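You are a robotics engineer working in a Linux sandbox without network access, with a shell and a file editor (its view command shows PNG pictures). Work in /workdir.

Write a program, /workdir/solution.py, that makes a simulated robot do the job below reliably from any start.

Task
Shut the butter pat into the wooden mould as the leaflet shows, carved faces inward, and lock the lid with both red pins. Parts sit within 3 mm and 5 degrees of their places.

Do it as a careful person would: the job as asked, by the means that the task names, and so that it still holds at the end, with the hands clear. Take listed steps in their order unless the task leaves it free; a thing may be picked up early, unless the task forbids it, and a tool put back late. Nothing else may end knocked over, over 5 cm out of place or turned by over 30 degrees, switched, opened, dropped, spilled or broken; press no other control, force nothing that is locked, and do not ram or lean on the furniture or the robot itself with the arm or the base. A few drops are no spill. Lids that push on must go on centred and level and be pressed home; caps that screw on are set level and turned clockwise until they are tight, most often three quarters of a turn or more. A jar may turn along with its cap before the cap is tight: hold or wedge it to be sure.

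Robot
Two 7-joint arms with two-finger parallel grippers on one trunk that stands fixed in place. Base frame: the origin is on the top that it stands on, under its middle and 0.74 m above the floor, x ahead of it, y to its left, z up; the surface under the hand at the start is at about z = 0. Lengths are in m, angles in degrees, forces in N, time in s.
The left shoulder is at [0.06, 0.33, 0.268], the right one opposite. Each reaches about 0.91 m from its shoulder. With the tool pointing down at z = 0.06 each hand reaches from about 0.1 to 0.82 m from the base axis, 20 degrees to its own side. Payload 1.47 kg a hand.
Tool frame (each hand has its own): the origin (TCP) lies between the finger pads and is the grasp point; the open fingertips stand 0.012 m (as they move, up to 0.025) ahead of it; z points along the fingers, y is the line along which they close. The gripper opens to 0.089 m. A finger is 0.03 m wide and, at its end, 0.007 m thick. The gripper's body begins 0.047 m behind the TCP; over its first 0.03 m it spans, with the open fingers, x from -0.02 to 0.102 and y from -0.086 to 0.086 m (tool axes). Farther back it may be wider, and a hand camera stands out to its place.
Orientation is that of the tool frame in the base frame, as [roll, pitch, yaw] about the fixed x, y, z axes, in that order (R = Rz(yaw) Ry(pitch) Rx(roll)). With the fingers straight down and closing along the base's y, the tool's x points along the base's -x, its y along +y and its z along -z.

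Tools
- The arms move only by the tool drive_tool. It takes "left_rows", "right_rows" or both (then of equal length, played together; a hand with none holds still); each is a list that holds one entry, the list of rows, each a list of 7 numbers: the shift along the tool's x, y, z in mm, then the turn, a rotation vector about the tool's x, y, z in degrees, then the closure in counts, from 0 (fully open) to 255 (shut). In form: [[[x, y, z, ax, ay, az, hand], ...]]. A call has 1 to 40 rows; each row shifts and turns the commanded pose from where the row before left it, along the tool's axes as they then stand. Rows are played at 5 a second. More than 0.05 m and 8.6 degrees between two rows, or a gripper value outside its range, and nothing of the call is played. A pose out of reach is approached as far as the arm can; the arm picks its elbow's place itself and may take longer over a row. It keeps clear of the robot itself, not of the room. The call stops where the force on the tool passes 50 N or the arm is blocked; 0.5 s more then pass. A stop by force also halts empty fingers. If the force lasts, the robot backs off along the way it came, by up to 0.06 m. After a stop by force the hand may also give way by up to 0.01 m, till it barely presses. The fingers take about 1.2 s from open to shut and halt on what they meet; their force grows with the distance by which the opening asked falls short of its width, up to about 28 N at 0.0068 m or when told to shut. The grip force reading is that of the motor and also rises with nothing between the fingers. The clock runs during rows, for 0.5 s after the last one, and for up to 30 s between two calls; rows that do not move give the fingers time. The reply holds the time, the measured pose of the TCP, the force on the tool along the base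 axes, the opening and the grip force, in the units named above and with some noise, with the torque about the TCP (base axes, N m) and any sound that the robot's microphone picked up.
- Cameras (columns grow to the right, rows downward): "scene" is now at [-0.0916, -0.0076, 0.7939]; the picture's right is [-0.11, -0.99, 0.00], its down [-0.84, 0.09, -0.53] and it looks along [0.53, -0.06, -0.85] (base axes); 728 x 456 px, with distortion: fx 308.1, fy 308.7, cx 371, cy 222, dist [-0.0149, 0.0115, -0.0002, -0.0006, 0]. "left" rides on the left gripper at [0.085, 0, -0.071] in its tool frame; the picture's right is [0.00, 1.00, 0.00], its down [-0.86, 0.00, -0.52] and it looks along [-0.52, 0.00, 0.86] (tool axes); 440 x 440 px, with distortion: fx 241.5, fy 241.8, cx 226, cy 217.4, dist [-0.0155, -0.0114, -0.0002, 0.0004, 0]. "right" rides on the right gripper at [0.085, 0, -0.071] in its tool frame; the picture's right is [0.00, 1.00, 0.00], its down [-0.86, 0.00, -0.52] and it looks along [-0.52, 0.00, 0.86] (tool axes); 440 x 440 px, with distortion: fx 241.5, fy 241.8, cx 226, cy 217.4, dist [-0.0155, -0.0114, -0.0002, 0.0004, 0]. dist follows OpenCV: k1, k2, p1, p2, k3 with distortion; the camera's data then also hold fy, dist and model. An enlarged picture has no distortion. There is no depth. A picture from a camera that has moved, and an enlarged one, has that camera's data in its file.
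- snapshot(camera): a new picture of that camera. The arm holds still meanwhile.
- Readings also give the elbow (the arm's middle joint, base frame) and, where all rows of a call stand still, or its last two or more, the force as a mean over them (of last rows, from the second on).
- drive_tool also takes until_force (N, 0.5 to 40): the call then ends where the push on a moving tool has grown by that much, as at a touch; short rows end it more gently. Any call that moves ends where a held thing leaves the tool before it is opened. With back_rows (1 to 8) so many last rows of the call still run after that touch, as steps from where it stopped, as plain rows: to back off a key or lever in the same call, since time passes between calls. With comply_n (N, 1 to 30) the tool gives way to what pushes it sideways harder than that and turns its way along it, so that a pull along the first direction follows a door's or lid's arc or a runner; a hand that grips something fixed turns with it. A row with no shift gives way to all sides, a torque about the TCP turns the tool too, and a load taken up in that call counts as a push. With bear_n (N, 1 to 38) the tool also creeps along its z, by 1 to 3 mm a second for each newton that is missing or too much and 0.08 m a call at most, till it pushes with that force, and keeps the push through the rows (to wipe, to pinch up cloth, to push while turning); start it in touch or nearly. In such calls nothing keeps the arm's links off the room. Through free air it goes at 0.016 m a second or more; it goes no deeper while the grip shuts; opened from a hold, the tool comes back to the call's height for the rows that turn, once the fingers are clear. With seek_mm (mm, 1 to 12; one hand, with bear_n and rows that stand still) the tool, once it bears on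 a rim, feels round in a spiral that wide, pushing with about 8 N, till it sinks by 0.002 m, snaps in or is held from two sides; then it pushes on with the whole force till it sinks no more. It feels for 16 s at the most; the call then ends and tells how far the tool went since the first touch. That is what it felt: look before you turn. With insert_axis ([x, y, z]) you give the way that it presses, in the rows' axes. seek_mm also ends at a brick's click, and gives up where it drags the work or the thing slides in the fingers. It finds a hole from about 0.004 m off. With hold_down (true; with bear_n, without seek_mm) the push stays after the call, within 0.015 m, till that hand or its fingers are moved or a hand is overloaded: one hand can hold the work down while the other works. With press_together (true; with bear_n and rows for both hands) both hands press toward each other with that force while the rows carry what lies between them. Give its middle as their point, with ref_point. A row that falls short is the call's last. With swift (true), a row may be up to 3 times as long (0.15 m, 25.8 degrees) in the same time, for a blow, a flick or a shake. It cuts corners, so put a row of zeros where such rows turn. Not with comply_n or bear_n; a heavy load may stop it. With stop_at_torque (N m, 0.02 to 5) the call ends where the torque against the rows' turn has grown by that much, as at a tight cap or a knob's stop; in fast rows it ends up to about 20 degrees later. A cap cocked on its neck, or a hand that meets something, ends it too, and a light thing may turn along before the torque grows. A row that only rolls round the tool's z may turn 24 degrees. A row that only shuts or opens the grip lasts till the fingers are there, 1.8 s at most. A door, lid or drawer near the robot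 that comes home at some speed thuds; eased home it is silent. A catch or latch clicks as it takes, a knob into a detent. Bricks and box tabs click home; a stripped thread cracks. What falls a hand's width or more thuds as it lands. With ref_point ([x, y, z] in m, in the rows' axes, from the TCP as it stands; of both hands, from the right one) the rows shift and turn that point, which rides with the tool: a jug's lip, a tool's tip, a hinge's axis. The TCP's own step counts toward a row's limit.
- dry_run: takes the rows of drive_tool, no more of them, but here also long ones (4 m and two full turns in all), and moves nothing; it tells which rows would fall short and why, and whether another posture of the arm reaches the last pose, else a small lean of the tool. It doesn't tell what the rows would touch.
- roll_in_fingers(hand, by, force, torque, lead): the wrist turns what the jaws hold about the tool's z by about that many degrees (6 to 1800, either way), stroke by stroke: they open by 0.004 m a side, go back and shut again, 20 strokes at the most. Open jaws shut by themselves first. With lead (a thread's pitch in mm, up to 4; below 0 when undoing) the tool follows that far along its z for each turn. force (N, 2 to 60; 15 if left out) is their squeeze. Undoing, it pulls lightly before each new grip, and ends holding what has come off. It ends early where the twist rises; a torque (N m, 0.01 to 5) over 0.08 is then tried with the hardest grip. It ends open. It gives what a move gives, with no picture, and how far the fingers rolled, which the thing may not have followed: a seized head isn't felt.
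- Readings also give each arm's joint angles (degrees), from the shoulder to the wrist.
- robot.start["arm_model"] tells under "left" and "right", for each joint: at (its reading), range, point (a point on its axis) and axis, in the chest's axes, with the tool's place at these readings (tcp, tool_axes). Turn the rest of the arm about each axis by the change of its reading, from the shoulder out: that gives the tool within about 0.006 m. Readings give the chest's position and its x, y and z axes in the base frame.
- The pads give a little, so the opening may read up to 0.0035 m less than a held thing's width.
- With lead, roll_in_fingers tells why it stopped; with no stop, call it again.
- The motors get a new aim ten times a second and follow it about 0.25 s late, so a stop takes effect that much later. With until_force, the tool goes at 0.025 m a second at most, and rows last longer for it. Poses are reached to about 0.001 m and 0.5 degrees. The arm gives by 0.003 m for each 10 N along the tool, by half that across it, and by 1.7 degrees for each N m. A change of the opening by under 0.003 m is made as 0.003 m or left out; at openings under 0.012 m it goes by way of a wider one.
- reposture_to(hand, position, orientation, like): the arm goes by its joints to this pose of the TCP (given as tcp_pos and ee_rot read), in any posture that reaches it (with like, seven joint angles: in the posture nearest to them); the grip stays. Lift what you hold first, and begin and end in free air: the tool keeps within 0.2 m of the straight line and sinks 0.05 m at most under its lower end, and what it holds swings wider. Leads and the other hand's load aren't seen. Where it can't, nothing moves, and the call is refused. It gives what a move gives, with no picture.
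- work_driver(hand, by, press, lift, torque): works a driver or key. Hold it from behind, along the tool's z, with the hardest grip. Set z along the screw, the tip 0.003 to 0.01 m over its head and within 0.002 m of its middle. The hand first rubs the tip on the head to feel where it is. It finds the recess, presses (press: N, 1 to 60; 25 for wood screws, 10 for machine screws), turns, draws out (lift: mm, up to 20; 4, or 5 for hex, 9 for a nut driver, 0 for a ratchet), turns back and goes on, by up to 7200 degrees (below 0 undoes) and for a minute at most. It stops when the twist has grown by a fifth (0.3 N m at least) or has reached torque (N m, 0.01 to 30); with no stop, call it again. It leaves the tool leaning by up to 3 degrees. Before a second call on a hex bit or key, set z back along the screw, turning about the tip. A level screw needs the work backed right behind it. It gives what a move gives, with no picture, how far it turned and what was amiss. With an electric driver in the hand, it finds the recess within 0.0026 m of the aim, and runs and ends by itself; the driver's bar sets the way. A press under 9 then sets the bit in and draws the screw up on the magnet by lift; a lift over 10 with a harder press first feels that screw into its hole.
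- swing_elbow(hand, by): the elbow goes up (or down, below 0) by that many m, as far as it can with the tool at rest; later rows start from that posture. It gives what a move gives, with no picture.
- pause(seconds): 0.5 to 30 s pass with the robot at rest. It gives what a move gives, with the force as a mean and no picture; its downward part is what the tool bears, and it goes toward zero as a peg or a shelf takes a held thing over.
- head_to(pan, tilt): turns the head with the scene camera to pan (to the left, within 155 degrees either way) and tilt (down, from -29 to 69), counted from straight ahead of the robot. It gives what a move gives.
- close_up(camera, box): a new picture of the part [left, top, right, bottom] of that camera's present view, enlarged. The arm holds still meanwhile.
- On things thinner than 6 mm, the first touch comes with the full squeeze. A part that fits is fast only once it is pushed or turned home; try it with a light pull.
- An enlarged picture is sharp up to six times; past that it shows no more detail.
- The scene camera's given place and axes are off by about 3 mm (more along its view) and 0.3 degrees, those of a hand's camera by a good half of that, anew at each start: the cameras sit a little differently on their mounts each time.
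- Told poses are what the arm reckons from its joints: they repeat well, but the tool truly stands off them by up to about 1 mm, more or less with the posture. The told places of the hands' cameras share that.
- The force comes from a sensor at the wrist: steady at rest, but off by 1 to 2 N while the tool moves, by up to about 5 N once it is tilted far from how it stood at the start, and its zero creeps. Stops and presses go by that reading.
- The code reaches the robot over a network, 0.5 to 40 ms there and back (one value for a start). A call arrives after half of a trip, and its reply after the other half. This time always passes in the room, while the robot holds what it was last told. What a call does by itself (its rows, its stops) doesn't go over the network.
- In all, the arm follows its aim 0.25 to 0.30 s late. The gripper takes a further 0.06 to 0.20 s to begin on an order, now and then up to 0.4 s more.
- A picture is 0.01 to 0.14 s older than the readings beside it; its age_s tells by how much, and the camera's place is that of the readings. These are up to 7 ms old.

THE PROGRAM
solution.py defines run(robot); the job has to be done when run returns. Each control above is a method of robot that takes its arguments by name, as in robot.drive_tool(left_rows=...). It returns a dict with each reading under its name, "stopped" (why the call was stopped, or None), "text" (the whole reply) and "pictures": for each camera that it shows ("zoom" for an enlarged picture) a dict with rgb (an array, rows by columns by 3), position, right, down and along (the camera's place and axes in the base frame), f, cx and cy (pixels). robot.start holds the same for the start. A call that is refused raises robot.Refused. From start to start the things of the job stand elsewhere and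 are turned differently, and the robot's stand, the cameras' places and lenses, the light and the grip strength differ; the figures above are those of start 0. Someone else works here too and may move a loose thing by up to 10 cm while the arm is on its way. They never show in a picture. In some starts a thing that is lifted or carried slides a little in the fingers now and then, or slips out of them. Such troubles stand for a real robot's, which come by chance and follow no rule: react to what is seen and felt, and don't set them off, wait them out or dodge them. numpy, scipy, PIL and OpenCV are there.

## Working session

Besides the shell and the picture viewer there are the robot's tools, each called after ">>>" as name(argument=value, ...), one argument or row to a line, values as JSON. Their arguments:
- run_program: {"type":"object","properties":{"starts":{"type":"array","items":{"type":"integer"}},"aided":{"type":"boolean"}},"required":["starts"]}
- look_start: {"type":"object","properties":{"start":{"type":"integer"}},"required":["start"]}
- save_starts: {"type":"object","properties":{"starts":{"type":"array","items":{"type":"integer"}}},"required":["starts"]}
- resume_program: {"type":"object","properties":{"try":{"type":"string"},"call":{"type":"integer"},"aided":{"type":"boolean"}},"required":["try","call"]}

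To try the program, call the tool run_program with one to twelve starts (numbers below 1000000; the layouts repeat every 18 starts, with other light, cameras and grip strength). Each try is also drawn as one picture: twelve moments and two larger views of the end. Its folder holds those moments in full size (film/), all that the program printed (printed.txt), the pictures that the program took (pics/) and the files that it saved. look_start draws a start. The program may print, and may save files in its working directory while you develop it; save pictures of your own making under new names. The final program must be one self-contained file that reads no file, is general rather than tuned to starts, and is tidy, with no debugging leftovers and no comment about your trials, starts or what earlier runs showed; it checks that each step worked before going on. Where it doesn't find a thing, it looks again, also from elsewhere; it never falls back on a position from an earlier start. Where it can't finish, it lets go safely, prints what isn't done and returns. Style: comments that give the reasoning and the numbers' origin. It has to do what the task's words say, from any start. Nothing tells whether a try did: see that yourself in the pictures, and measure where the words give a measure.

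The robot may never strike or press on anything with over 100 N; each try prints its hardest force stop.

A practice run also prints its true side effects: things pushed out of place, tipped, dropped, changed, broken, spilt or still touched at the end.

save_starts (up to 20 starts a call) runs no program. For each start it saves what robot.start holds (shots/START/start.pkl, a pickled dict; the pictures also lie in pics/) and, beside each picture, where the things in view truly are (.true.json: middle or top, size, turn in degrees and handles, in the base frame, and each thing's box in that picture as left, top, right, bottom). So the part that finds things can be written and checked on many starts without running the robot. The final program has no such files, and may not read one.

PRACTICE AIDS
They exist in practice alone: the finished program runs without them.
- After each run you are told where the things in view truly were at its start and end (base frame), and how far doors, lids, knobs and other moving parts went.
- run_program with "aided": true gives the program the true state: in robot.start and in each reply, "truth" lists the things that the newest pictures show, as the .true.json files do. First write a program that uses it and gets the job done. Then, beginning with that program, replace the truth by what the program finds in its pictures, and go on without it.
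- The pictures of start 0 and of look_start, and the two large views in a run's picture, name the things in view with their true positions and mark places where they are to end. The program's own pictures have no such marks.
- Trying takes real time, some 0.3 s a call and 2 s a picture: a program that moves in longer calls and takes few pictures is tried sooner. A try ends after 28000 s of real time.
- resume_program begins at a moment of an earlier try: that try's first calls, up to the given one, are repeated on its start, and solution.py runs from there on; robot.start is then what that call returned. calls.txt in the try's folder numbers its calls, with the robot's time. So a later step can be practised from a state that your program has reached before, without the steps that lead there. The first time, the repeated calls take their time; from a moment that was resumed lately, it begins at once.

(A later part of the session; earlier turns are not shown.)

```bash
cd /workdir; cat dev/job.py
```

```text
from hold import *


# ---------------------------------------------------------------------------------------------
# Getting about and finding things
# ---------------------------------------------------------------------------------------------

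class Scout:
    def __init__(self, rig, table, planner):
        self.rig, self.table, self.planner = rig, table, planner

    def go(self, arm, posture):
        """Moves one arm; the other gets out of the way first."""
        for mover, goal in ((arm.other, PARKED), (arm, posture)):
            mover.travel(goal, self.table.standing())

    def park(self):
        for arm in sorted(self.rig.arms, key=lambda arm: (arm.load is not None, abs(arm.q - PARKED).max())):
            arm.travel(PARKED, self.table.standing())

    def survey(self):
        """Seeks anew, with the scene camera, whatever isn't where it was."""
        self.park()
        view = self.rig.overview()
        self.table.forget_moved(view)
        self.table.survey(view, *TABLE)
        places = np.concatenate([thing.corners for thing in self.table.standing()] + [[arm.shoulder for arm in self.rig.arms]])
        self.rig.area = places[:, :2].min(0) - 0.05, places[:, :2].max(0) + 0.05

    def inspect(self, point, azimuths, slants, distance):
        """Brings an empty hand's camera to look at the point; gives that arm, or None if none gets there."""
        outlooks = [(k / 2, azimuth, slant, distance) for azimuth in azimuths for k, slant in enumerate(slants)]
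        found = self.planner.viewpoint([arm for arm in self.rig.arms if arm.load is None], point, outlooks)
        if found is None:
            return None
        self.go(*found)
        return found[0]

    def search(self, kind):
        """Looks for a thing that the scene camera doesn't show: from close by, round the board and the rack first."""
        table = self.table
        spots = [thing.middle for thing in (table.board, table.rack, table.base) if thing.T is not None]
        grid = [np.array([x, y, 0]) for x, y in itertools.product(*(np.arange(low + 0.1, high, 0.25) for low, high in TABLE.T))]
        for spot in spots + sorted(grid, key=lambda p: min((np.linalg.norm(p - s) for s in spots), default=0)):
            arm = self.inspect(spot, range(0, 360, 45), (15, 30, 45), 0.36)
            if arm:
                table.survey(arm.look(), spot[:2] - 0.22, spot[:2] + 0.22)
            if table.loose(kind):
                return
        raise Trouble(f"the {kind} is nowhere to be seen")

    def read_faces(self, side):
        """Looks at a side's faces; from 42 degrees off plumb on, its neighbour in the rack hides the flower."""
        for azimuths in ((90, 270), (90,), (270,)):
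            arm = self.inspect(side.middle, heading(side.T) + np.array(azimuths), (35, 28, 42), 0.27)
            if arm:
                self.table.sort_sides(arm.look(np.concatenate([thing.corners for thing in self.table.loose(*SIDES)])))
            if side.faced:
                return
        raise Trouble(f"the carved face of a {side.kind} can't be told")

    def find(self, kind):
        """The loose things of that kind, once at least one is known."""
        for seek in (self.survey, lambda: self.search(kind)):
            if not self.table.loose(kind):
                seek()
        while unread := [side for side in self.table.loose(kind) if not side.faced]:
            self.read_faces(unread[0])
        return self.table.loose(kind)


# ---------------------------------------------------------------------------------------------
# Fitting one part
# ---------------------------------------------------------------------------------------------

TOUCH = 3.5         # N: just above the 2 N by which the force reading is off in a move
# The butter's 56 mm and the pads give by 1 mm for each 2.2 N from 54.9 mm on. This grips with some
# 3 N: enough for its weight of 1 N, and well under the 7 N that leave a dent.
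BUTTER_GRIP = 53.2 * MM
# Where to aim (mm, across the way in) when a part that looks well aimed still catches: the joints' play is 0.6 mm.
NUDGES = np.array([(0, 0), (0, 0), (0.7, 0), (-0.7, 0), (0, 0.7), (0, -0.7), (0.9, 0.9), (-0.9, -0.9), (0.9, -0.9), (-0.9, 0.9)]) * MM


class Fitting:
    """One go at taking a part of some kind and fitting it."""

    def __init__(self, scout, kind):
        self.scout, self.rig, self.table, self.planner = scout, scout.rig, scout.table, scout.planner
        self.kind, self.handling, self.base = kind, HANDLING[kind], scout.table.base
        self.thing = self.arm = self.watcher = self.seat = self.home = None

    def run(self):
        self.pick(self.approach())
        self.bring()
        self.insert()
        self.release()
        if self.kind == "pin":
            self.push_pin()
        self.withdraw()
        self.check()

    # ----- taking it

    def approach(self):
        """Brings a hand over a part, which its camera then shows to lie just below. Gives the grasp."""
        table = self.table
        for _ in range(4):
            self.scout.find("base")
            thing, arm, grasp, posture = self.planner.fetch(self.scout.find(self.kind))
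            self.thing, self.arm, planned = thing, arm, thing.T
            if not arm.calibrated:
                arm.calibrate()
            arm.set_opening(self.handling.open * MM)
            self.scout.go(arm, posture)
            if not table.track_around(thing, arm.look()):
                self.scout.survey()
                continue
            table.track(thing, arm.look(thing.corners), 0.02)
            if apart(planned, thing.T)[0] < 0.025 and self.planner.room(thing, grasp) > CLEARANCE / 2:
                return grasp
        raise Trouble(f"the {self.kind} isn't where it was seen")

    def pick(self, grasp):
        thing, arm = self.thing, self.arm
        before, at, after = self.planner.reach(thing, grasp)
        arm.move(before @ shift(z=0.025))
        if arm.feel(at, TOUCH + 1):
            raise Trouble(f"the hand met something over the {self.kind}")
        arm.set_opening(BUTTER_GRIP if self.kind == "butter" else 0)
        if not self.holds():
            raise Trouble(f"the fingers missed the {self.kind}")
        self.home = thing.T @ grasp.spin
        thing.held, arm.load = True, Body(thing.shape, inv(grasp.tool))
        self.step(after, 15)

    def holds(self):
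        asked = WIDEST * (1 - self.arm.closure / 255)
        return self.arm.opening > asked + 0.5 * MM and abs(self.arm.opening - self.handling.width * MM) < 4 * MM

    def step(self, T, force=TOUCH, creep=False):
        """A slow move with the part in the hand; tells whether it was stopped."""
        stopped = self.arm.creep(T, force) if creep else self.arm.feel(T, force)
        if not self.holds():
            raise Trouble(f"the {self.kind} has slipped out")
        return stopped

    def bring(self):
        """Carries the part over a free seat, and has the other hand watch it there."""
        arm, base = self.arm, self.base
        for _ in range(4):
            delivery = self.planner.delivery(arm, self.thing, inv(arm.load.T), arm.aim, arm.q[None], np.zeros(1))
            if delivery is None:
                raise Trouble(f"the {arm.name} hand can't take the {self.kind} to its place")
            if isinstance(delivery.route, list):
                arm.other.travel(PARKED, self.table.standing())
                arm.move(*delivery.route)
            else:
                self.withdraw()
                self.scout.go(arm, delivery.route)
            self.thing.T, planned, view = arm.T @ arm.load.T, base.T, arm.look()
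            if not (self.table.track(base, view, 0.02) or self.table.track(base, view, 0.12)):
                self.scout.survey()
                self.scout.find("base")
            elif apart(planned, base.T)[0] < 0.02:
                self.seat = delivery.seat
                watch = self.planner.watchpoint(arm, self.thing, self.seat)
                if watch:
                    self.watcher = watch[0]
                    self.watcher.travel(watch[1], self.table.standing())
                return
        raise Trouble("the base isn't where it was seen")

    # ----- measuring it against the base

    def views(self, close):
        """Pictures of the part and the base together, so that the cameras' errors cancel; the
        watcher's comes last. `close` adds enlarged ones of the part's ends."""
        table, base, thing, arm = self.table, self.base, self.thing, self.arm
        both = np.r_[base.corners, thing.corners]
        views = [arm.look(both)]
        if not table.track(base, views[0], 0.02):
            raise Trouble("the base isn't where it was seen")
        if close:
            corners = thing.shape.corners
            ends = [corners] if self.kind in ROUND_ABOUT else [corners[side * corners[:, 0] > corners[:, 0].max() - 0.022] for side in (1, -1)]
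            ahead = shift(*(0.012 * self.way)) @ thing.T
            views += [arm.look(np.r_[apply(thing.T, end), apply(ahead, end)]) for end in ends]
            table.put(base, table.match(base, base.T, views, reach=1.5 * MM).T)
        if self.watcher:
            view = self.watcher.look(both)
            found = table.match(base, base.T, [view], spread(4, (0.3, 0.3, 1)), 7 * MM)
            if found.match > 0.55:
                view.T = base.T @ inv(found.T) @ view.T
                views.append(view)
        return views

    def measure(self, views, sigma, offsets):
        """Updates the part's pose; if it isn't about where it was, it is sought at those offsets."""
        def merit(found):
            return (found.match + found.proof) / 2

        thing, wide = self.thing, views[:1] + views[1:][-1:]
        found = self.table.match(thing, thing.T, wide, sigma, 3 * MM)
        if merit(found) < 0.8:
            found = max([found] + [self.table.match(thing, shift(*offset) @ thing.T, wide, sigma) for offset in offsets], key=merit)
        found = self.table.match(thing, found.T, views, sigma, 1.5 * MM)
        if merit(found) < 0.5:
            raise Trouble(f"the {self.kind} isn't where it should be")
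        thing.T = found.T

    def sight(self, close=True):
        """Measures how the part lies in the fingers. The pads hold it centred and square
        between them, if it is flat; along them it may have slid and turned."""
        arm = self.arm
        self.thing.T = arm.T @ arm.load.T
        play = spread((4, 1, 4), (0.7, 4, 0.7) if self.kind in SIDES else (2, 4, 3)).reshape(2, 3)
        slides = [arm.T[:3, :3] @ np.array([x, 0, z]) * MM for x in (-12, -6, 0, 6, 12) for z in (-6, 0, 6, 12)]
        self.measure(self.views(close), np.sqrt(play ** 2 @ arm.load.T[:3, :3] ** 2).ravel(), slides)
        arm.load.T = inv(arm.T) @ self.thing.T

    @property
    def way(self):
        """The direction in which the part goes in."""
        return (self.base.T @ self.seat)[:3, 0] if self.kind == "pin" else -self.base.T[:3, 2]

    def left(self):
        """How far the part still has to go."""
        T = self.arm.T @ self.arm.load.T if self.thing.held else self.thing.T
        return (self.base.T @ self.seat - T)[:3, 3] @ self.way

    # ----- putting it in

    def hand(self, distance, nudge=(0, 0)):
        """The hand's pose that puts the part that far from its seat."""
        seat = self.seat @ (shift(0, *nudge) if self.kind == "pin" else shift(*nudge))
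        return self.base.T @ off_seat(self.kind, seat, distance) @ inv(self.arm.load.T)

    def onward(self, distance):
        return shift(*(distance * self.way)) @ self.arm.aim

    def shortfall(self):
        short = self.planner.shortfall(self.kind, self.seat, inv(self.arm.load.T))
        if short is None or short > self.handling.gates[-1] * MM * (0.7 if self.kind == "pin" else 0.6):
            raise Trouble(f"the {self.kind} has slid too far in the fingers")
        return short

    def pass_gate(self, gate):
        """Takes aim just before the part meets an edge, and creeps 5 mm past it."""
        for nudge in NUDGES:
            self.step(self.hand(gate + 10 * MM))
            self.sight()
            self.step(self.hand(gate + 7 * MM, nudge))
            if not self.step(self.hand(max(self.shortfall(), gate - 5 * MM), nudge), creep=True):
                return
            self.step(self.onward(-4 * MM), 15)
        raise Trouble(f"the {self.kind} keeps catching on an edge")

    def insert(self):
        gates = np.array(self.handling.gates) * MM
        self.sight(close=False)
        self.step(self.base.T @ over_seat(self.kind, self.seat) @ inv(self.arm.load.T))
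        for force in (TOUCH + 1, TOUCH + 4, TOUCH + 8):
            for gate in gates:
                self.pass_gate(gate)
            short = self.shortfall()
            self.step(self.onward(self.left() - (short or -1.5 * MM)), force)       # aimed past the seat, it ends with a touch
            self.sight()
            if self.left() < self.shortfall() + 2 * MM:
                if self.kind == "butter":       # nothing guides it, so it is centred once more
                    self.step(self.hand(self.shortfall()))
                return
            gates = gates[-1:]
            self.step(self.onward(self.left() - gates[0] - 5 * MM), 15)
        raise Trouble(f"the {self.kind} doesn't go in")

    def release(self):
        thing, arm = self.thing, self.arm
        thing.T = arm.T @ arm.load.T if self.kind == "pin" else self.base.T @ self.seat
        arm.set_opening(self.handling.release * MM)
        thing.held, arm.load = False, None

    def push_pin(self):
        """Pushes the pin home with the edge of the shut fingers. Its tail sags till the ear bears it, so
        the fingers rise as they push: dragged downward, it would jam in the hole like a drawer."""
        arm, pin = self.arm, self.thing
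        tool = from_above("pin", -6)

        def hand(back, below):
            return self.base.T @ self.seat @ shift(-(35 + 15.5 + back) * MM, 0, -below * MM) @ tool

        arm.feel(hand(39, 0), TOUCH)
        arm.set_opening(0)
        arm.feel(hand(37, 9), TOUCH)
        arm.feel(hand(6, 1), TOUCH)
        for force in (TOUCH, TOUCH + 1, TOUCH + 3, TOUCH + 6):
            pin.T = self.base.T @ self.seat @ shift((inv(self.base.T @ self.seat) @ arm.T)[0, 3] + 50.5 * MM)
            self.measure(self.views(True), spread((4, 1, 1.5), 3), [d * MM * self.way for d in (-6, -3, 3, 6)])
            if self.left() < 1 * MM:
                break
            arm.creep(self.onward(self.left()), force)
        arm.feel(self.onward(-5 * MM), TOUCH + 2)

    def withdraw(self):
        """Straight up, till the fingertips and what they hold are clear of the mould's 118 mm."""
        arm = self.arm
        lowest = apply(arm.T @ arm.load.T, arm.load.shape.corners)[:, 2].min() if arm.load else arm.T[2, 3] - 0.025
        if lowest < 0.14:
            arm.feel(shift(z=min(0.03, 0.14 - lowest)) @ arm.aim, 12)
            arm.feel(shift(z=max(0, 0.11 - lowest)) @ arm.aim, 12)

    def check(self):
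        """The task allows 3 mm and 5 degrees; a part of that is kept for the measurement's error."""
        thing = self.thing
        self.measure(self.views(True), spread((3, 3, 2), 2), [np.array(d) * MM for d in itertools.product((-5, 0, 5), (-5, 0, 5), (0, 8))])
        distance, angle = apart(self.base.T @ self.seat @ shift(*thing.shape.middle), thing.T @ shift(*thing.shape.middle))
        if distance > 2.5 * MM or angle > 4:
            raise Trouble(f"the {self.kind} sits {distance / MM:.0f} mm and {angle:.0f} degrees off its place")
        thing.seat = inv(self.base.T) @ thing.T

    # ----- after a mishap

    def undo(self):
        """Leaves the hand empty and clear of everything."""
        thing, arm = self.thing, self.arm
        if arm is None:
            return
        if thing.held and not self.holds():
            thing.held, thing.T, thing.faced, arm.load = False, None, self.kind not in SIDES, None
        if thing.held and self.kind == "pin" and self.seat is not None:
            arm.feel(self.onward(min(0, self.left() - 0.06)), 12)
        if not thing.held and self.holds():
            arm.set_opening(self.handling.release * MM)
        self.withdraw()
        if thing.held:
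            self.put_back()

    def put_back(self):
        thing, arm, bodies = self.thing, self.arm, self.table.standing()
        at = self.home @ inv(arm.load.T)
        postures, costs = arm.postures([shift(z=0.08) @ at, at], arm.riders(), bodies)
        if len(postures):
            self.scout.go(arm, postures[costs.argmin()])
        arm.feel(shift(z=-0.2) @ arm.aim, TOUCH)
        thing.held, thing.T, arm.load = False, arm.T @ arm.load.T, None
        arm.set_opening(self.handling.open * MM)
        self.withdraw()


# ---------------------------------------------------------------------------------------------
# The job
# ---------------------------------------------------------------------------------------------

ORDER = ("tall side", "tall side", "low side", "low side", "butter", "lid", "pin", "pin")      # as on the leaflet
GOES = 4            # at each part


def fit_part(scout, kind):
    for go in range(1, GOES + 1):
        fitting = Fitting(scout, kind)
        try:
            return fitting.run()
        except Trouble as trouble:
            print(f"! Go {go} at a {kind} failed: {trouble}")
            fitting.undo()
            if go == GOES:
                raise
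            scout.survey()


def run(robot):
    rig, table = Rig(robot), Table()
    scout = Scout(rig, table, Planner(rig, table))
    try:
        for arm in rig.arms:        # above all that may stand on the table
            arm.move(shift(z=max(0, 0.37 - arm.T[2, 3])) @ arm.T)
            arm.calibrate()
            arm.set_opening(30 * MM)
        scout.survey()
        for kind in ORDER:
            fit_part(scout, kind)
        scout.park()
        print("Done: the mould is shut and locked.")
    except Trouble as trouble:
        print(f"Not done: {', '.join(ORDER[len(table.fitted()):])}; {trouble}.")
```

```bash
cd /workdir; cat dev/geo.py dev/parts.py
```

```text
import collections
import functools
import itertools
import math

import cv2
import numpy as np
from scipy.spatial import ConvexHull, cKDTree
from scipy.spatial.transform import Rotation as Rot

MM = 0.001
X, Y, Z = np.eye(3)


def pose(p=(0, 0, 0), R=np.eye(3)):
    T = np.eye(4)
    T[:3, :3], T[:3, 3] = R, p
    return T


def shift(x=0.0, y=0.0, z=0.0):
    return pose((x, y, z))


def turn(axis, degrees):
    return pose(R=Rot.from_rotvec(np.asarray(axis) * degrees, degrees=True).as_matrix())


def inv(T):
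    return pose(-T[:3, :3].T @ T[:3, 3], T[:3, :3].T)


def apply(T, points):
    return points @ T[:3, :3].T + T[:3, 3]


def unit(vectors):
    return vectors / (np.linalg.norm(vectors, axis=-1, keepdims=True) + 1e-12)


def twist(v):
    """The pose made of a shift (m) and a rotation vector (rad)."""
    return pose(v[:3], Rot.from_rotvec(v[3:]).as_matrix())


def untwist(T):
    return np.r_[T[:3, 3], Rot.from_matrix(T[:3, :3]).as_rotvec()]


def heading(T):
    return math.degrees(math.atan2(T[1, 0], T[0, 0]))


def apart(A, B):
    """Distance (m) and angle (degrees) between two poses."""
    v = untwist(inv(A) @ B)
    return np.linalg.norm(v[:3]), math.degrees(np.linalg.norm(v[3:]))


def box(x, y, z):
    return list(itertools.product(x, y, z))


def mirrored(pieces, axis):
    flip = np.where(np.arange(3) == axis, -1, 1)
    return list(pieces) + [np.array(piece) * flip for piece in pieces]


def prism(outline, z):
    return [(a, b, c) for a, b in outline for c in z]


def round_piece(profile, sides=24):
    """A solid of revolution about z from (radius, z) pairs."""
    angles = np.arange(sides) * 2 * np.pi / sides
    return [(r * math.cos(a), r * math.sin(a), z) for r, z in profile for a in angles]


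class Shape:
    """A union of convex pieces, each given by its corners in mm, with points on its edges
    every `spacing` mm. Its sharp edges are rounded with the radius `rounding`."""

    def __init__(self, pieces, spacing=2.5, rounding=0.0):
        self.hulls = [ConvexHull(np.array(piece, float) * MM) for piece in pieces]
        faces = [np.unique(h.equations.round(7), axis=0) for h in self.hulls]
        self.planes = np.concatenate(faces)
        self.first = np.cumsum([0] + [len(f) for f in faces[:-1]])
        self.corners = np.concatenate([h.points for h in self.hulls])
        self.low, self.high = self.corners.min(0), self.corners.max(0)
        self.middle = (self.low + self.high) / 2
        self.radius = np.linalg.norm(self.corners - self.middle, axis=1).max()
        if spacing:
            self._sample_edges(spacing * MM, rounding * MM)

    def distance(self, points):
        """A lower bound of the distance to the shape; negative inside it."""
        d = points @ self.planes[:, :3].T + self.planes[:, 3]
        return np.maximum.reduceat(d, self.first, axis=-1).min(-1)

    def hides(self, eye, points, grow):
        """Which points the shape, grown by `grow`, hides from the eye."""
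        height = self.planes[:, :3] @ eye + self.planes[:, 3] - grow
        rate = (points - eye) @ self.planes[:, :3].T
        rate[rate == 0] = 1e-12
        t = -height / rate
        enter = np.maximum.reduceat(np.where(rate < 0, t, 0), self.first, axis=1)
        leave = np.minimum.reduceat(np.where(rate > 0, t, 1), self.first, axis=1)
        return (np.maximum(enter, 0) < np.minimum(leave, 1)).any(1)

    def _sample_edges(self, spacing, rounding):
        rows = []
        for hull in self.hulls:
            for i, neighbours in enumerate(hull.neighbors):
                for j in neighbours[neighbours > i]:
                    n1, n2 = hull.equations[i, :3], hull.equations[j, :3]
                    if n1 @ n2 > 0.9999:
                        continue
                    a, b = hull.points[np.intersect1d(hull.simplices[i], hull.simplices[j])]
                    length = np.linalg.norm(b - a)
                    count = max(1, round(length / spacing))
                    rows += [(a + (b - a) * (k + 0.5) / count, (b - a) / length, n1, n2) for k in range(count)]
        points, along, n1, n2 = np.array(rows).transpose(1, 0, 2)
        # Where pieces join, the solid fills half or all of a small ring round the seam: that is no edge.
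        angles = (np.arange(24) + 0.37) * 2 * np.pi / 24
        ring = np.cos(angles)[:, None, None] * n1 + np.sin(angles)[:, None, None] * np.cross(along, n1)
        solid = np.array([self.distance(points + 0.3 * MM * offset) < 0 for offset in ring])
        filled, sharp = solid.mean(0), (n1 * n2).sum(1) < 0.6
        real = np.where(sharp, (abs(filled - 0.5) > 0.1) & (filled < 0.9), filled < 0.55)
        real[cKDTree(points).query_pairs(0.1 * MM, output_type="ndarray")[:, 1]] = False
        self.points, self.along, self.n1, self.n2, self.sharp = (a[real] for a in (points, along, n1, n2, sharp))
        self.outward = unit(np.where(solid[..., None], 0, ring).sum(0)[real])
        self.rounding = rounding * (sharp & (filled < 0.5))[real, None]

    def edges_from(self, eye):
        """The edge points that show from the eye, as outline or as crease, and their directions."""
        ray = unit(eye - self.points)
        c1, c2 = (ray * self.n1).sum(1), (ray * self.n2).sum(1)
        outline, crease = c1 * c2 <= 0, self.sharp & (np.minimum(c1, c2) > 0.08)
        shown = np.flatnonzero((outline | crease) & (abs((ray * self.along).sum(1)) < 0.985))
        shown = shown[~self.hides(eye, (self.points + 0.3 * MM * self.outward)[shown], -0.05 * MM)]
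        # A rounded edge is a piece of a cylinder: an outline where the ray grazes it, else a crease down its middle.
        grazed = unit(np.cross(self.along, ray))
        grazed *= np.sign((grazed * self.outward).sum(1, keepdims=True))
        axis = self.points - self.rounding * (self.n1 + self.n2) / (1 + (self.n1 * self.n2).sum(1, keepdims=True))
        points = axis + self.rounding * np.where(outline[:, None], grazed, self.outward)
        return points[shown], self.along[shown]


class Body:
    """A shape at a pose."""

    def __init__(self, shape, T):
        self.shape, self.T = shape, T

    @property
    def middle(self):
        return apply(self.T, self.shape.middle)

    @property
    def corners(self):
        return apply(self.T, self.shape.corners)

    def hides(self, eye, points, grow):
        hidden = np.linalg.norm(np.cross(unit(points - eye), self.middle - eye), axis=1) < self.shape.radius + 2 * grow
        back = inv(self.T)
        hidden[hidden] = self.shape.hides(apply(back, eye), apply(back, points[hidden]), grow)
        return hidden


class View:
    """An undistorted picture with its camera's pose (x right, y down, z along)."""

    def __init__(self, picture, correction=np.eye(4), blockers=()):
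        self.f, self.c = picture["f"], np.array([picture["cx"], picture["cy"]])
        rgb = np.ascontiguousarray(picture["rgb"][..., :3], np.uint8)
        if "dist" in picture:
            K = np.array([[self.f, 0, self.c[0]], [0, picture["fy"], self.c[1]], [0, 0, 1]])
            square = np.array([[self.f, 0, self.c[0]], [0, self.f, self.c[1]], [0, 0, 1]])
            maps = cv2.initUndistortRectifyMap(K, np.array(picture["dist"], float), None, square, rgb.shape[1::-1], cv2.CV_32F)
            rgb = cv2.remap(rgb, *maps, cv2.INTER_CUBIC, borderMode=cv2.BORDER_REPLICATE)
        self.rgb = rgb
        self.smooth = cv2.GaussianBlur(rgb.astype(np.float32), (0, 0), 0.8)
        self.clear = np.pad(np.ones(np.array(rgb.shape[:2]) - 8, np.uint8), 4)      # pixels that may be used
        axes = Rot.from_matrix(np.array([picture[k] for k in ("right", "down", "along")]).T).as_matrix()
        self.T = pose(picture["position"], axes) @ correction
        self.blockers = list(blockers)

    @property
    def eye(self):
        return self.T[:3, 3]

    def project(self, points):
        local = (points - self.eye) @ self.T[:3, :3]
        return self.c + self.f * local[..., :2] / np.maximum(local[..., 2:], 1e-3)

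    def scale(self, point):
        """Pixels for each metre at that point."""
        return self.f / max((point - self.eye) @ self.T[:3, 2], 0.02)

    def sample(self, image, uv):
        flat = uv.astype(np.float32).reshape(len(uv), -1, 2)
        values = cv2.remap(image, flat, None, cv2.INTER_LINEAR, borderMode=cv2.BORDER_REPLICATE)
        return values.reshape(uv.shape[:-1] + image.shape[2:])

    def cover(self, balls):
        """Leaves out the pixels behind the robot's links."""
        for ball in balls[(balls[:, :3] - self.eye) @ self.T[:3, 2] > balls[:, 3] + 0.02]:
            across = np.linalg.svd((ball[:3] - self.eye)[None])[2][1:]
            rim = ball[:3] + ball[3] * np.array(round_piece([(1.08, 0)], 12))[:, :2] @ across
            cv2.fillConvexPoly(self.clear, self.project(rim).clip(-9999, 9999).astype(np.int32), 0)
        return self

    def shows(self, points, others=()):
        """Which points are in the picture and not behind, or just beside, something else."""
        if len(points) == 0:
            return np.zeros(0, bool)
        shown = self.sample(self.clear, self.project(points)) > 0
        lifted = points + 3 * MM * unit(self.eye - points)      # clear of what they rest on
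        for bodies, margin in ((others, 0.7 * MM), (self.blockers, 1.5 * MM)):
            for body in bodies:
                shown[shown] = ~body.hides(self.eye, lifted[shown], margin)
        return shown

    def edges(self, shape, T, others=()):
        """The edge points of a shape at T that this view shows, and their directions, in the shape's frame."""
        points, along = shape.edges_from(apply(inv(T), self.eye))
        shown = self.shows(apply(T, points), others)
        return points[shown], along[shown]

    def edge_offsets(self, points, along, reach):
        """For each edge point: the picture's normal to it, the offset (px) of the likeliest
        colour step within `reach` px along that normal, and the step's contrast."""
        uv = self.project(points)
        tangent = unit(self.project(points + 0.1 * MM * along) - uv)
        normal = tangent @ np.array([[0, 1], [-1, 0]])
        steps = np.arange(-math.ceil(2 * reach) - 2, math.ceil(2 * reach) + 3) / 2
        line = uv[:, None] + steps[:, None] * normal[:, None]
        profile = sum(self.sample(self.smooth, line + t * tangent[:, None]) for t in (-1.5, 0, 1.5)) / 3
        slope = np.linalg.norm(profile[:, 2:] - profile[:, :-2], axis=2)
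        contrast = slope / (np.linalg.norm(profile[:, 1:-1], axis=2) + 60)
        before, here, after = slope[:, :-2], slope[:, 1:-1], slope[:, 2:]
        peak = (here >= before) & (here > after)
        merit = peak * np.minimum(contrast[:, 1:-1], 0.12) * np.exp(-0.5 * (steps[2:-2] / (0.6 * reach)) ** 2)
        pick = np.arange(len(uv)), merit.argmax(1)
        bend = np.minimum(before[pick] - 2 * here[pick] + after[pick], -1e-6)
        offset = steps[2:-2][pick[1]] + 0.25 * np.clip((before[pick] - after[pick]) / bend, -1, 1)
        return normal, offset, contrast[:, 1:-1][pick] * peak[pick]

    def pixel_rates(self, points, normal):
        """How fast each point's image moves along its normal (px) as the point moves (m)."""
        local = (points - self.eye) @ self.T[:3, :3]
        sideways = normal * self.f / local[:, 2:]
        return np.c_[sideways, -(sideways * local[:, :2]).sum(1) / local[:, 2]] @ self.T[:3, :3].T


def spread(shifts, turns):
    """Standard deviations of a pose along and about its own axes, from mm and degrees."""
    return np.r_[np.broadcast_to(shifts, 3) * MM, np.radians(np.broadcast_to(turns, 3))]


Fit = collections.namedtuple("Fit", "T match seen merit")


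def fit(shape, T, views, sigma, others=(), reach=4 * MM, prior=None):
    """Draws the shape's edges onto the pictures' edges by robust least squares, seeking them
    within `reach` at first and ever closer. `sigma` ties the pose to the prior.

    Gives the pose, how well the edge points in view match (0 to 1), what share is in view, and a
    merit to compare poses by: there, points that alone tell of the pose count for more, and a
    match of few points is drawn toward the 0.3 that chance gives."""
    prior = T if prior is None else prior
    scales = [view.scale(apply(T, shape.middle)) for view in views]
    # An edge matches within a pixel, or within the 0.35 mm by which a model may be off.
    tolerances = [max(1.0, 0.35 * MM * scale) for scale in scales]
    rounds = 2 + max(0, math.ceil(math.log(max(reach * s / (1.5 * t) for s, t in zip(scales, tolerances))) / math.log(1.7)))
    for k in range(rounds):
        rows = []
        for view, scale, tolerance in zip(views, scales, tolerances):
            points, along = view.edges(shape, T, others)
            if len(points):
                r = max(1.5 * tolerance, reach * scale / 1.7 ** k)
                normal, offset, contrast = view.edge_offsets(apply(T, points), along @ T[:3, :3].T, r)
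                rate = view.pixel_rates(apply(T, points), normal) @ T[:3, :3]
                rows.append(np.c_[np.c_[rate, np.cross(points, rate), offset, 0 * offset + r] / tolerance, contrast])
        if not rows:
            return Fit(T, 0.0, 0.0, 0.0)
        table = np.concatenate(rows)
        J, offset, r, weight = table[:, :6], table[:, 6], table[:, 7], np.clip((table[:, 8] - 0.008) / 0.04, 0, 1)
        drift, step = untwist(inv(prior) @ T), np.zeros(6)
        for width in (r, r / 2, r / 3, r / 3):
            w = weight / (1 + ((offset - J @ step) / width) ** 2) ** 2 / np.maximum(1.0, r / 2) ** 2
            step = np.linalg.solve(J.T * w @ J + np.diag(sigma ** -2.0), J.T * w @ offset - drift / sigma ** 2)
        T = T @ twist(step)
    whole = sum(len(shape.edges_from(apply(inv(T), view.eye))[0]) for view in views)
    matches = (abs(offset - J @ step) < 1) * np.sqrt(weight)
    leverage = (J @ np.linalg.inv(J.T @ J + np.diag(sigma ** -2.0)) * J).sum(1)
    merit = (matches.mean() + np.average(matches, weights=leverage)) / 2
    return Fit(T, matches.mean(), min(1.0, len(offset) / whole), (merit * len(offset) + 0.3 * 15) / (len(offset) + 15))
from geo import *


# ---------------------------------------------------------------------------------------------
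# The things (mm; origin in the middle of the foot, the pin's in its middle). The sizes were
# measured by fitting these models to enlarged pictures from several sides.
# ---------------------------------------------------------------------------------------------

ROUNDING = 0.8                  # of the wood's edges
SLOTS = (90, 30, -30, -90)      # where the sides stand along the rack's y
CRADLES = (20, 85)              # where the pins lie along the board's x


def tray(x, y):
    """A 10 mm plate with rounded corners."""
    corner = ((x, y - 12), (x - 3.5, y - 3.5), (x - 12, y))
    return prism([(i * a, j * b) for a, b in corner for i in (1, -1) for j in (1, -1)], (0, 10))


def base_pieces():
    """An 18 mm plate with two grooves 8 mm deep, and two posts with a square hole each."""
    ends = [box((60.6, 100), (34.3, 45.7), (10, 18))]
    rim = [box((-100, 100), (45.7, 66), (10, 18))] + mirrored(ends, 0)
    post = [box(x, (-6, 6), z) for x, z in (((66, 90), (18, 90.2)), ((66, 72.3), (90.2, 101.6)),
                                            ((83.7, 90), (90.2, 101.6)), ((66, 90), (101.6, 115)))]
    return [box((-100, 100), (-66, 66), (0, 10)), box((-100, 100), (-34.3, 34.3), (10, 18))] + mirrored(rim, 1) + mirrored(post, 0)


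def side_pieces(whole, notched):
    """A board 120 by 10 mm with two notches, each 40 mm from its middle."""
    return [box((-60, 60), (-5, 5), whole), box((-34.4, 34.4), (-5, 5), notched)] + mirrored([box((45.6, 60), (-5, 5), notched)], 0)


def lid_pieces():
    """A plate with a plug under it, a knob on it and two ears with a slot for a post."""
    z = (10, 22)
    plate = prism([(i * x, j * y) for x, y in ((48, 46), (58, 15)) for i in (1, -1) for j in (1, -1)], z)
    ear = [box((58, 65.2), (-15, 15), z), box((90.8, 100), (-15, 15), z)] + mirrored([box((65.2, 90.8), (6.8, 15), z)], 1)
    knob = [round_piece([(10, 22), (10, 30)]), round_piece([(13, 30), (15, 33), (15, 47), (14, 49), (12, 50)])]
    return [plate, box((-33, 33), (-33, 33), (0, 10))] + knob + mirrored(ear, 0)


def board_pieces():
    """The board with its square of paper and two cradles for each pin."""
    cradle = (((-12, -5.6), 26), ((-5.6, 5.6), 22), ((5.6, 12), 26))
    cradles = [box((x + a, x + b), (y - 3, y + 3), (10, top)) for x in CRADLES for y in (-88, -42) for (a, b), top in cradle]
    return [tray(120, 130), box((-110, -20), (-110, -20), (10, 10.5))] + cradles


SHAPES = {
    "base": Shape(base_pieces(), rounding=ROUNDING),
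    "tall side": Shape(side_pieces((0, 37), (37, 68)), 2, ROUNDING),
    "low side": Shape(side_pieces((31.4, 60), (0, 31.4)), 2, ROUNDING),
    "butter": Shape([round_piece([(25.2, 0), (27.2, 0.8), (28, 2.8), (28, 43.2), (27.2, 45.2), (25.2, 46)], 48)]),
    "lid": Shape(lid_pieces(), rounding=ROUNDING),
    "pin": Shape([np.array(round_piece([(3.5, -35), (5, -32), (5, 32), (3.5, 35)]))[:, [2, 0, 1]]], 1),
    "rack": Shape([tray(90, 130)] + [box((-28, 28), (y + 6 * s, y + 12 * s), (10, 22)) for y in SLOTS for s in (1, -1)], 4, ROUNDING),
    "board": Shape(board_pieces(), 4, ROUNDING),
    "leaflet": Shape([box((-210, 210), (-96, 96), (0, 1)),
                      [(x, y, z) for x in (-210, 210) for y, z in ((-96.5, 0), (-95, 0), (56, 265), (57.5, 265))]], 8),
}
```

```bash
cd /workdir; cat dev/see.py dev/table.py
```

```text
from parts import *


# ---------------------------------------------------------------------------------------------
# Finding things in pictures
# ---------------------------------------------------------------------------------------------

# Colours are taken against the table's own, which takes out exposure and colour cast: mean and
# spread of log green, log red/green and log blue/green, sampled from the things' tops.
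DARK = (-0.6, 0.13, 0.05), (0.25, 0.07, 0.09)
PALE = (0.0, -0.04, 0.02), (0.25, 0.06, 0.08)
COLOURS = {"base": DARK, "rack": DARK, "board": DARK, "tall side": PALE, "low side": PALE, "lid": PALE,
           "butter": ((0.22, -0.10, -0.15), (0.2, 0.05, 0.06)), "pin": ((-0.8, 0.55, 0.22), (0.4, 0.15, 0.15)),
           "leaflet": ((0.1, -0.08, 0.18), (0.3, 0.06, 0.07))}


def mosaic(wide, tiles):
    """One sharp view from a wide one and enlarged parts of it, each of which has its own exposure."""
    zoom = max(tile.f for tile in tiles) / wide.f
    size = tuple(int(n * zoom) for n in wide.rgb.shape[1::-1])

    def spread_out(view, image):
        k = wide.f * zoom / view.f
        return cv2.warpAffine(image, np.c_[k * np.eye(2), wide.c * zoom - k * view.c], size, flags=cv2.INTER_CUBIC)

    rough = spread_out(wide, wide.rgb).astype(np.float32)
    total, weights = 1e-3 * rough, np.full(rough.shape[:2], 1e-3, np.float32)
    for tile in tiles:
        weight = spread_out(tile, cv2.distanceTransform(tile.clear, cv2.DIST_C, 3)).clip(0, 20)
        sharp = spread_out(tile, tile.rgb).astype(np.float32)
        gain = np.median((rough[weight > 1][::7] + 1) / (sharp[weight > 1][::7] + 1), 0)
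        total += weight[..., None] * sharp * gain
        weights += weight
    right, down, along = wide.T[:3, :3].T
    return View(dict(rgb=(total / weights[..., None]).clip(0, 255), f=wide.f * zoom, cx=wide.c[0] * zoom, cy=wide.c[1] * zoom,
                     position=wide.eye, right=right, down=down, along=along))


class Search:
    """Slides and turns a shape's outline over the part of a view that shows a rectangle of the
    table. Level edges keep their shape when the view is laid onto the plane that they lie in."""

    def __init__(self, view, low, high, cell, margin):
        self.view, self.cell = view, cell
        self.low, self.count = np.array(low), (np.subtract(high, low) / cell).astype(int) + 1
        self.pad = int(margin / cell) + 2
        self.centre = np.r_[np.add(low, high) / 2, 0]
        blur = max(0.4 * cell / 2 * view.scale(self.centre), 0.8)
        self.tones = np.log(cv2.GaussianBlur(view.rgb.astype(np.float32), (0, 0), blur) + 8)
        self.planes, self.tints = {}, {}

    def pixels(self, z, split):
        x, y = (low + (np.arange((n + 2 * self.pad) * split) / split - self.pad) * self.cell for low, n in zip(self.low, self.count))
        return self.view.project(np.stack(np.broadcast_arrays(x[:, None], y, z), -1).astype(np.float32))

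    def edge_maps(self, level):
        """For each of 8 directions, how strongly an edge runs that way through each cell of a plane."""
        if level not in self.planes:
            uv = self.pixels(level * 0.01, 2)
            flat = self.view.sample(self.tones, uv)
            gx, gy = cv2.Sobel(flat, -1, 0, 1) / 4, cv2.Sobel(flat, -1, 1, 0) / 4
            xx, xy, yy = (np.einsum("ijk,ijk->ij", a, b) for a, b in ((gx, gx), (gx, gy), (gy, gy)))
            across = [np.sqrt(np.maximum(xx * s * s - 2 * xy * s * c + yy * c * c, 0))
                      for s, c in ((math.sin(k * math.pi / 8), math.cos(k * math.pi / 8)) for k in range(8))]
            pure = [cv2.dilate(np.maximum(across[k] - 1.5 * across[k - 4], 0), np.ones((3, 3)))[::2, ::2] for k in range(8)]
            maps = np.array([p / (p + 0.15) for p in pure], np.float32)
            # Clutter has edges every way; what is out of sight counts as a weak edge.
            self.planes[level] = np.where(self.view.sample(self.view.clear, uv[::2, ::2]) > 0, maps - 0.5 * maps.mean(0), np.float32(0.2))
        return self.planes[level]

    def table_tone(self):
        tones = self.view.sample(self.tones, self.pixels(0, 1)[self.pad:-self.pad, self.pad:-self.pad]).reshape(-1, 3)
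        warm = tones[(tones[:, 0] - tones[:, 2] > 0.35) & (tones[:, 0] - tones[:, 1] < 0.6)]
        return np.median(warm[warm[:, 1] > np.median(warm[:, 1]) - 0.1], 0) if len(warm) else tones.mean(0)

    def tint_map(self, level, colour):
        if (level, colour) not in self.tints:
            uv = self.pixels(level * 0.01, 1)
            red, green, blue = np.moveaxis(self.view.sample(self.tones, uv) - self.table_tone, -1, 0)
            misfit = sum(((value - mean) / sigma) ** 2 for value, mean, sigma in zip((green, red - green, blue - green), *colour))
            self.tints[level, colour] = np.where(self.view.sample(self.view.clear, uv) > 0, np.exp(-misfit / 4), 0.3).astype(np.float32)
        return self.tints[level, colour]

    def mean(self, points, maps):
        """For every cell, the mean of what the points meet when the shape's origin is there."""
        levels = np.round(points[:, 2] / 0.01).astype(int)
        ray = self.centre + points - self.view.eye
        cells = np.round((points + ray * ((levels * 0.01 - points[:, 2]) / ray[:, 2])[:, None])[:, :2] / self.cell).astype(int)
        total = np.zeros(self.count, np.float32)
        for k, (i, j) in enumerate(cells.clip(-self.pad, self.pad) + self.pad):
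            total += maps(k, levels[k])[i:i + self.count[0], j:j + self.count[1]]
        return total / max(len(points), 1)

    def best(self, shape, rest, yaws, colour=None, count=4):
        """The likeliest poses, with scores, of the shape at `rest` turned by any of the yaws."""
        best, turned = np.full(self.count, -1, np.float32), np.zeros(self.count)
        top = top_points(shape, rest)
        for yaw in yaws:
            T = turn(Z, yaw) @ rest
            points, along = shape.edges_from(apply(inv(T), self.view.eye - self.centre))
            points, along = apply(T, points), along @ T[:3, :3].T
            level = np.flatnonzero(abs(along[:, 2]) < 0.3)
            level = level[np.linspace(0, len(level) - 1, min(len(level), 120)).astype(int)]
            ways = np.round(np.arctan2(along[level, 1], along[level, 0]) * 8 / np.pi).astype(int) % 8
            score = self.mean(points[level], lambda k, z: self.edge_maps(z)[ways[k]])
            if colour is not None:
                score *= 0.3 + self.mean(apply(turn(Z, yaw), top), lambda k, z: self.tint_map(z, colour))
            turned[score > best] = yaw
            best = np.maximum(best, score)
        peaks = np.argwhere(best == cv2.dilate(best, np.ones((5, 5))))
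        peaks = peaks[np.argsort(-best[tuple(peaks.T)])[:count]]
        return [(float(best[i, j]), shift(*(self.low + self.cell * np.array([i, j]))) @ turn(Z, turned[i, j]) @ rest) for i, j in peaks]


def top_points(shape, rest):
    """Points on the faces that look upward when the shape is at `rest`."""
    corners = apply(rest, shape.corners)
    low, high = corners.min(0), corners.max(0)
    spots = low[:2] + (high - low)[:2] * (0.04 + 0.92 * np.random.default_rng(0).random((80, 2)))
    columns = np.concatenate(np.broadcast_arrays(spots[:, None, :1], spots[:, None, 1:], np.arange(high[2], low[2], -MM)[:, None]), -1)
    inside = shape.distance(apply(inv(rest), columns)) < 0.5 * MM
    return columns[np.arange(len(spots)), inside.argmax(1)][inside.any(1)]


def carved_face(view, kind, T, others):
    """Whether a side's flower is on its +y face (1) or its -y face (-1); 0 if this view can't tell.

    The flower's six dark petals make the brightness swing six times round its middle."""
    middle = np.array([0, 0, 35 if kind == "tall side" else 27]) * MM
    facing = unit(apply(inv(T), view.eye) - middle)[1]
    angle, radius = (a.ravel() for a in np.meshgrid(np.radians(np.arange(0, 360, 5)), np.array([10, 12, 14]) * MM))
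    swings = []
    for dx, dz in itertools.product(np.array([-2, 0, 2]) * MM, repeat=2):
        ring = apply(T, middle + np.c_[dx + radius * np.cos(angle), np.full(len(angle), np.sign(facing) * 5 * MM), dz + radius * np.sin(angle)])
        shown = view.shows(ring, others)
        if shown.mean() > 0.6:
            tone = np.log(view.sample(view.smooth, view.project(ring[shown])).sum(1) + 20)
            a = angle[shown]
            swings.append(np.linalg.lstsq(np.c_[-np.cos(6 * a), np.cos(a), np.sin(a), a ** 0], tone, rcond=None)[0][0])
    if not swings or abs(facing) < 0.2:
        return 0
    return int(np.sign(facing)) * (1 if max(swings) > 0.07 else -1 if max(swings) < 0.025 and abs(facing) > 0.35 else 0)
from see import *


# ---------------------------------------------------------------------------------------------
# What lies where
# ---------------------------------------------------------------------------------------------

SIDES = ("tall side", "low side")
PARTS = SIDES + ("lid", "butter", "pin")
# The part of the table that the hands can reach.
TABLE = np.array([(0.03, -0.72), (0.95, 0.6)])
# For each kind: the turn after which it looks the same again, the height (mm) at which it is
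# kept (on the table, on the 10 mm board or rack, in a cradle), and the least score of a find.
KINDS = {"leaflet": (360, 0, 0.36), "base": (180, 0, 0.36), "board": (360, 0, 0.18), "rack": (180, 0, 0.2),
         "tall side": (180, 10, 0.4), "low side": (180, 10, 0.45), "lid": (180, 10, 0.36),
         "butter": (1, 10, 0.27), "pin": (180, 27, 0.36)}
ROUND_ABOUT = {"pin": 0, "butter": 2}       # the axis about which a turn doesn't show


class Thing(Body):
    def __init__(self, kind):
        super().__init__(SHAPES[kind], None)        # no pose while it isn't found
        self.kind = kind
        self.faced = kind not in SIDES              # a side's pose has the carved face on +y once this is set
        self.seat = None                            # its pose on the base once it is fitted
        self.held = False


def joined(bodies):
    """One shape made of several, for the search."""
    return Shape([apply(body.T, hull.points) / MM for body in bodies for hull in body.shape.hulls], 5)


class Table:
    def __init__(self):
        self.things = [Thing(kind) for kind in KINDS for _ in range(2 if kind in SIDES or kind == "pin" else 1)]
        self.leaflet, self.base, self.board, self.rack = self.things[:4]
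        self.moulds = {}

    def known(self, but=None):
        return [thing for thing in self.things if thing.T is not None and thing is not but]

    def standing(self, but=None):
        return [thing for thing in self.known(but) if not thing.held]

    def loose(self, *kinds):
        return [thing for thing in self.standing() if thing.kind in kinds and thing.seat is None]

    def fitted(self, *kinds):
        return [thing for thing in self.things if thing.seat is not None and (not kinds or thing.kind in kinds)]

    def put(self, thing, T):
        """Sets a pose; what is fitted to the thing or stands on it goes along."""
        if thing is self.base:
            for part in self.fitted():
                part.T = None if T is None else T @ part.seat
        elif thing in (self.board, self.rack) and thing.T is not None and T is not None:
            for part in self.loose(*PARTS):
                if self.over(thing, part.middle):
                    part.T = T @ inv(thing.T) @ part.T
        thing.T = T

    def lose(self, thing):
        self.put(thing, None)
        thing.held, thing.faced = False, thing.kind not in SIDES

    def over(self, tray, point):
        return tray.T is not None and tray.shape.distance(apply(inv(tray.T), np.r_[point[:2], 5 * MM])) < 0

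    def play(self, thing):
        """How far a resting thing's pose may be from a level guess. Lid and butter may lie aslant on
        the board's edge; sides and pins show too little of their height and tilt to leave them free."""
        if thing.kind in ("lid", "butter"):
            return spread(5, (6, 6, 3))
        if thing.kind == "pin":
            return spread((5, 5, 1), (1, 0.5, 4))
        return spread((5, 5, 0.7), (1, 0.3, 3) if thing.kind in SIDES else (0.2, 0.2, 3))

    def match(self, thing, T, views, sigma=None, reach=4 * MM, whole=False):
        """Fits a thing's edges; with `whole`, the base's together with those of what is fitted to it."""
        sigma = np.array(self.play(thing) if sigma is None else sigma)
        if thing.kind in ROUND_ABOUT:
            sigma[3 + ROUND_ABOUT[thing.kind]] = 1e-4
        others = [other for other in self.known(thing) if other.kind != "leaflet" or thing.kind != "board"]
        if whole and thing is self.base:
            return fit(self.outline(thing), T, views, sigma, [other for other in others if other.seat is None], reach)
        return fit(thing.shape, T, views, sigma, others, reach)

    def cradle(self, point, turned=0):
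        """The pose of a pin in the cradle at that point, if there is one."""
        cradles = [self.board.T @ turn(Z, turned) @ shift(x * MM, -65 * MM, 27 * MM) @ turn(Z, 90) for x in CRADLES]
        return next((T for T in cradles if np.linalg.norm(T[:3, 3] - point) < 0.015), None)

    def rested(self, thing, T, view):
        """One view hardly tells a thing's height, so this slides it along the line of sight till it
        rests on what is under it: the table, the board, the rack or a cradle."""
        height, trays = KINDS[thing.kind][1] * MM, (self.board, self.rack)
        if height and all(tray.T is not None for tray in trays):
            ray = T[:3, 3] - view.eye
            kept = T[:3, 3] + ray * (height - T[2, 3]) / ray[2]
            if thing.kind != "pin" or all(self.cradle(kept, turned) is None for turned in (0, 180)):
                height = 10 * MM * any(self.over(tray, kept) for tray in trays) - thing.shape.low[2]
        ray = T[:3, 3] - view.eye
        return shift(*(ray * (height - T[2, 3]) / ray[2])) @ T

    def taken(self, thing, T):
        """Whether another thing is known to be where this one would be."""
        middle = apply(T, thing.shape.middle)
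        flat = ("board", "rack", "base")
        return any(np.linalg.norm(other.middle - middle) < (0.12 if thing.kind in flat and other.kind in flat else 0.025)
                   for other in self.standing(thing) if (other.kind in flat) == (thing.kind in flat))

    # ----- close by

    def track(self, thing, view, within):
        """Updates a thing that is within that distance of its last pose; tells whether it was there."""
        found = self.match(thing, thing.T, [view])
        if found.merit < 0.75:
            search = Search(view, thing.T[:2, 3] - within, thing.T[:2, 3] + within, 2 * MM if within < 0.05 else 3 * MM, thing.shape.radius + 0.02)
            yaws = heading(thing.T) + (np.arange(-12, 13, 2) if within < 0.05 else np.arange(-60, 61, 3)) * (thing.kind != "butter")
            rest = shift(z=self.rested(thing, thing.T, view)[2, 3])
            starts = [self.rested(thing, T, view) for _, T in search.best(self.outline(thing), rest, np.unique(yaws), count=3)]
            if thing is self.base and self.fitted():
                starts = [self.match(thing, T, [view], whole=True).T for T in starts]
            finds = [self.match(thing, T, [view]) for T in starts if not self.taken(thing, T)]
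            found = max([found] + finds, key=lambda f: f.merit)
        if found.merit < 0.58:
            return False
        self.put(thing, found.T)
        return True

    def track_around(self, thing, view):
        """Updates a thing and its neighbours; tells whether it, and the rack that holds it, were there."""
        near = [other for other in self.standing() if other.seat is None and other is not self.leaflet
                and np.linalg.norm(other.middle - thing.middle) < other.shape.radius + 0.06]
        there = {other: self.track(other, view, 0.02) for other in near}
        return there[thing] and (thing.kind not in SIDES or there.get(self.rack, True))

    def outline(self, thing):
        """The shape to search for: the base with what is fitted to it."""
        parts = tuple(self.fitted())
        if thing is not self.base or not parts:
            return thing.shape
        if parts not in self.moulds:
            self.moulds[parts] = joined([Body(thing.shape, np.eye(4))] + [Body(part.shape, part.seat) for part in parts])
        return self.moulds[parts]

    # ----- anywhere

    def candidates(self, thing, search):
        """Lists of (score, pose): first where the thing is kept before use, then from all of the table."""
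        period, height, _ = KINDS[thing.kind]
        shapes = [(self.outline(thing), period, COLOURS[thing.kind])]
        if thing.kind in SIDES and self.rack.T is not None:
            yield [(1.0, self.rack.T @ shift(0, y * MM, 10 * MM)) for y in SLOTS]
        if thing is self.base and self.fitted():
            shapes = [(self.outline(thing), 360, None)]
        if thing is self.rack and len(self.fitted()) < 3:       # the sides hide most of it, so it is sought with them
            sides = [Body(SHAPES[kind], shift(0, y * MM, 10 * MM)) for kind, y in zip(2 * SIDES, SLOTS)]
            shapes.insert(0, (joined([Body(thing.shape, np.eye(4))] + sides), 360, None))
        for shape, period, colour in shapes:
            # The yaw's step moves the outline by one cell or so.
            yaws = np.arange(0, period, np.clip(math.degrees(1.25 * search.cell / np.linalg.norm(shape.high[:2])), 2, 8))
            best = search.best(shape, shift(z=height * MM), yaws, colour, 10 if thing.kind in SIDES else 5)
            yield [(score, self.rested(thing, T, search.view)) for score, T in best]

    def seek(self, thing, search, least):
        """The best fit of a thing that matches at least that well, or None."""
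        for starts in self.candidates(thing, search):
            finds = [(score, self.match(thing, T, [search.view], reach=5 * MM, whole=True))
                     for score, T in starts if score > KINDS[thing.kind][2] and not self.taken(thing, T)]
            finds = [(score * (0.5 + f.match), f) for score, f in finds if f.match > least and not self.taken(thing, f.T)]
            if finds:
                return max(finds, key=lambda find: find[0])[1]
        return None

    def survey(self, view, low, high):
        """Seeks, in that rectangle of the table, what is missing and what the view doesn't show where it was."""
        search = Search(view, low, high, 4 * MM, 0.24)
        for thing in self.things:
            if thing.held or thing.seat is not None:
                continue
            least = 0.7 if thing.kind in SIDES else 0.3
            if thing.T is not None:
                there = self.match(thing, thing.T, [view], reach=7 * MM, whole=True)
                if there.seen < 0.15 or there.match > 0.6:
                    continue
                least = max(least, there.match + 0.15)
            found = self.seek(thing, search, least)
            if found and (thing.T is None or apart(thing.T, found.T)[0] > 0.015):
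                thing.faced = thing.kind not in SIDES
                thing.T = None
                self.put(thing, found.T)
        self.cradle_pins()
        self.read_faces(view)

    def cradle_pins(self):
        """The board's outline is the same either way round, and a far pin is a few pixels: each sets the other right."""
        if self.board.T is not None:
            if any(self.cradle(pin.middle, 180) is not None for pin in self.loose("pin")):
                self.board.T = self.board.T @ turn(Z, 180)
            for pin in self.loose("pin"):
                cradle = self.cradle(pin.middle)
                pin.T = pin.T if cradle is None else cradle

    def read_faces(self, view):
        for side in self.standing():
            if not side.faced:
                found = self.match(side, side.T, [view])
                face = found.match > 0.65 and carved_face(view, side.kind, found.T, self.known(side))
                if face:
                    side.T, side.faced = found.T @ turn(Z, 90 - 90 * face), True

    def sort_sides(self, view):
        """From a slant, tall and low sides can be told apart, and their faces read."""
        if self.rack.T is not None:
            self.track(self.rack, view, 0.02)
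        unread = [side for side in self.loose(*SIDES) if not side.faced]
        places = [side.T for side in unread]

        def merit(order):
            for side, T in zip(unread, order):
                side.T = T
            return sum(self.match(side, side.T, [view]).match for side in unread)

        talls = sum(side.kind == SIDES[0] for side in unread)
        orders = [[places[i] for i in chosen + tuple(set(range(len(places))) - set(chosen))]
                  for chosen in itertools.combinations(range(len(places)), talls)]
        merit(max(orders, key=merit))
        self.read_faces(view)
```

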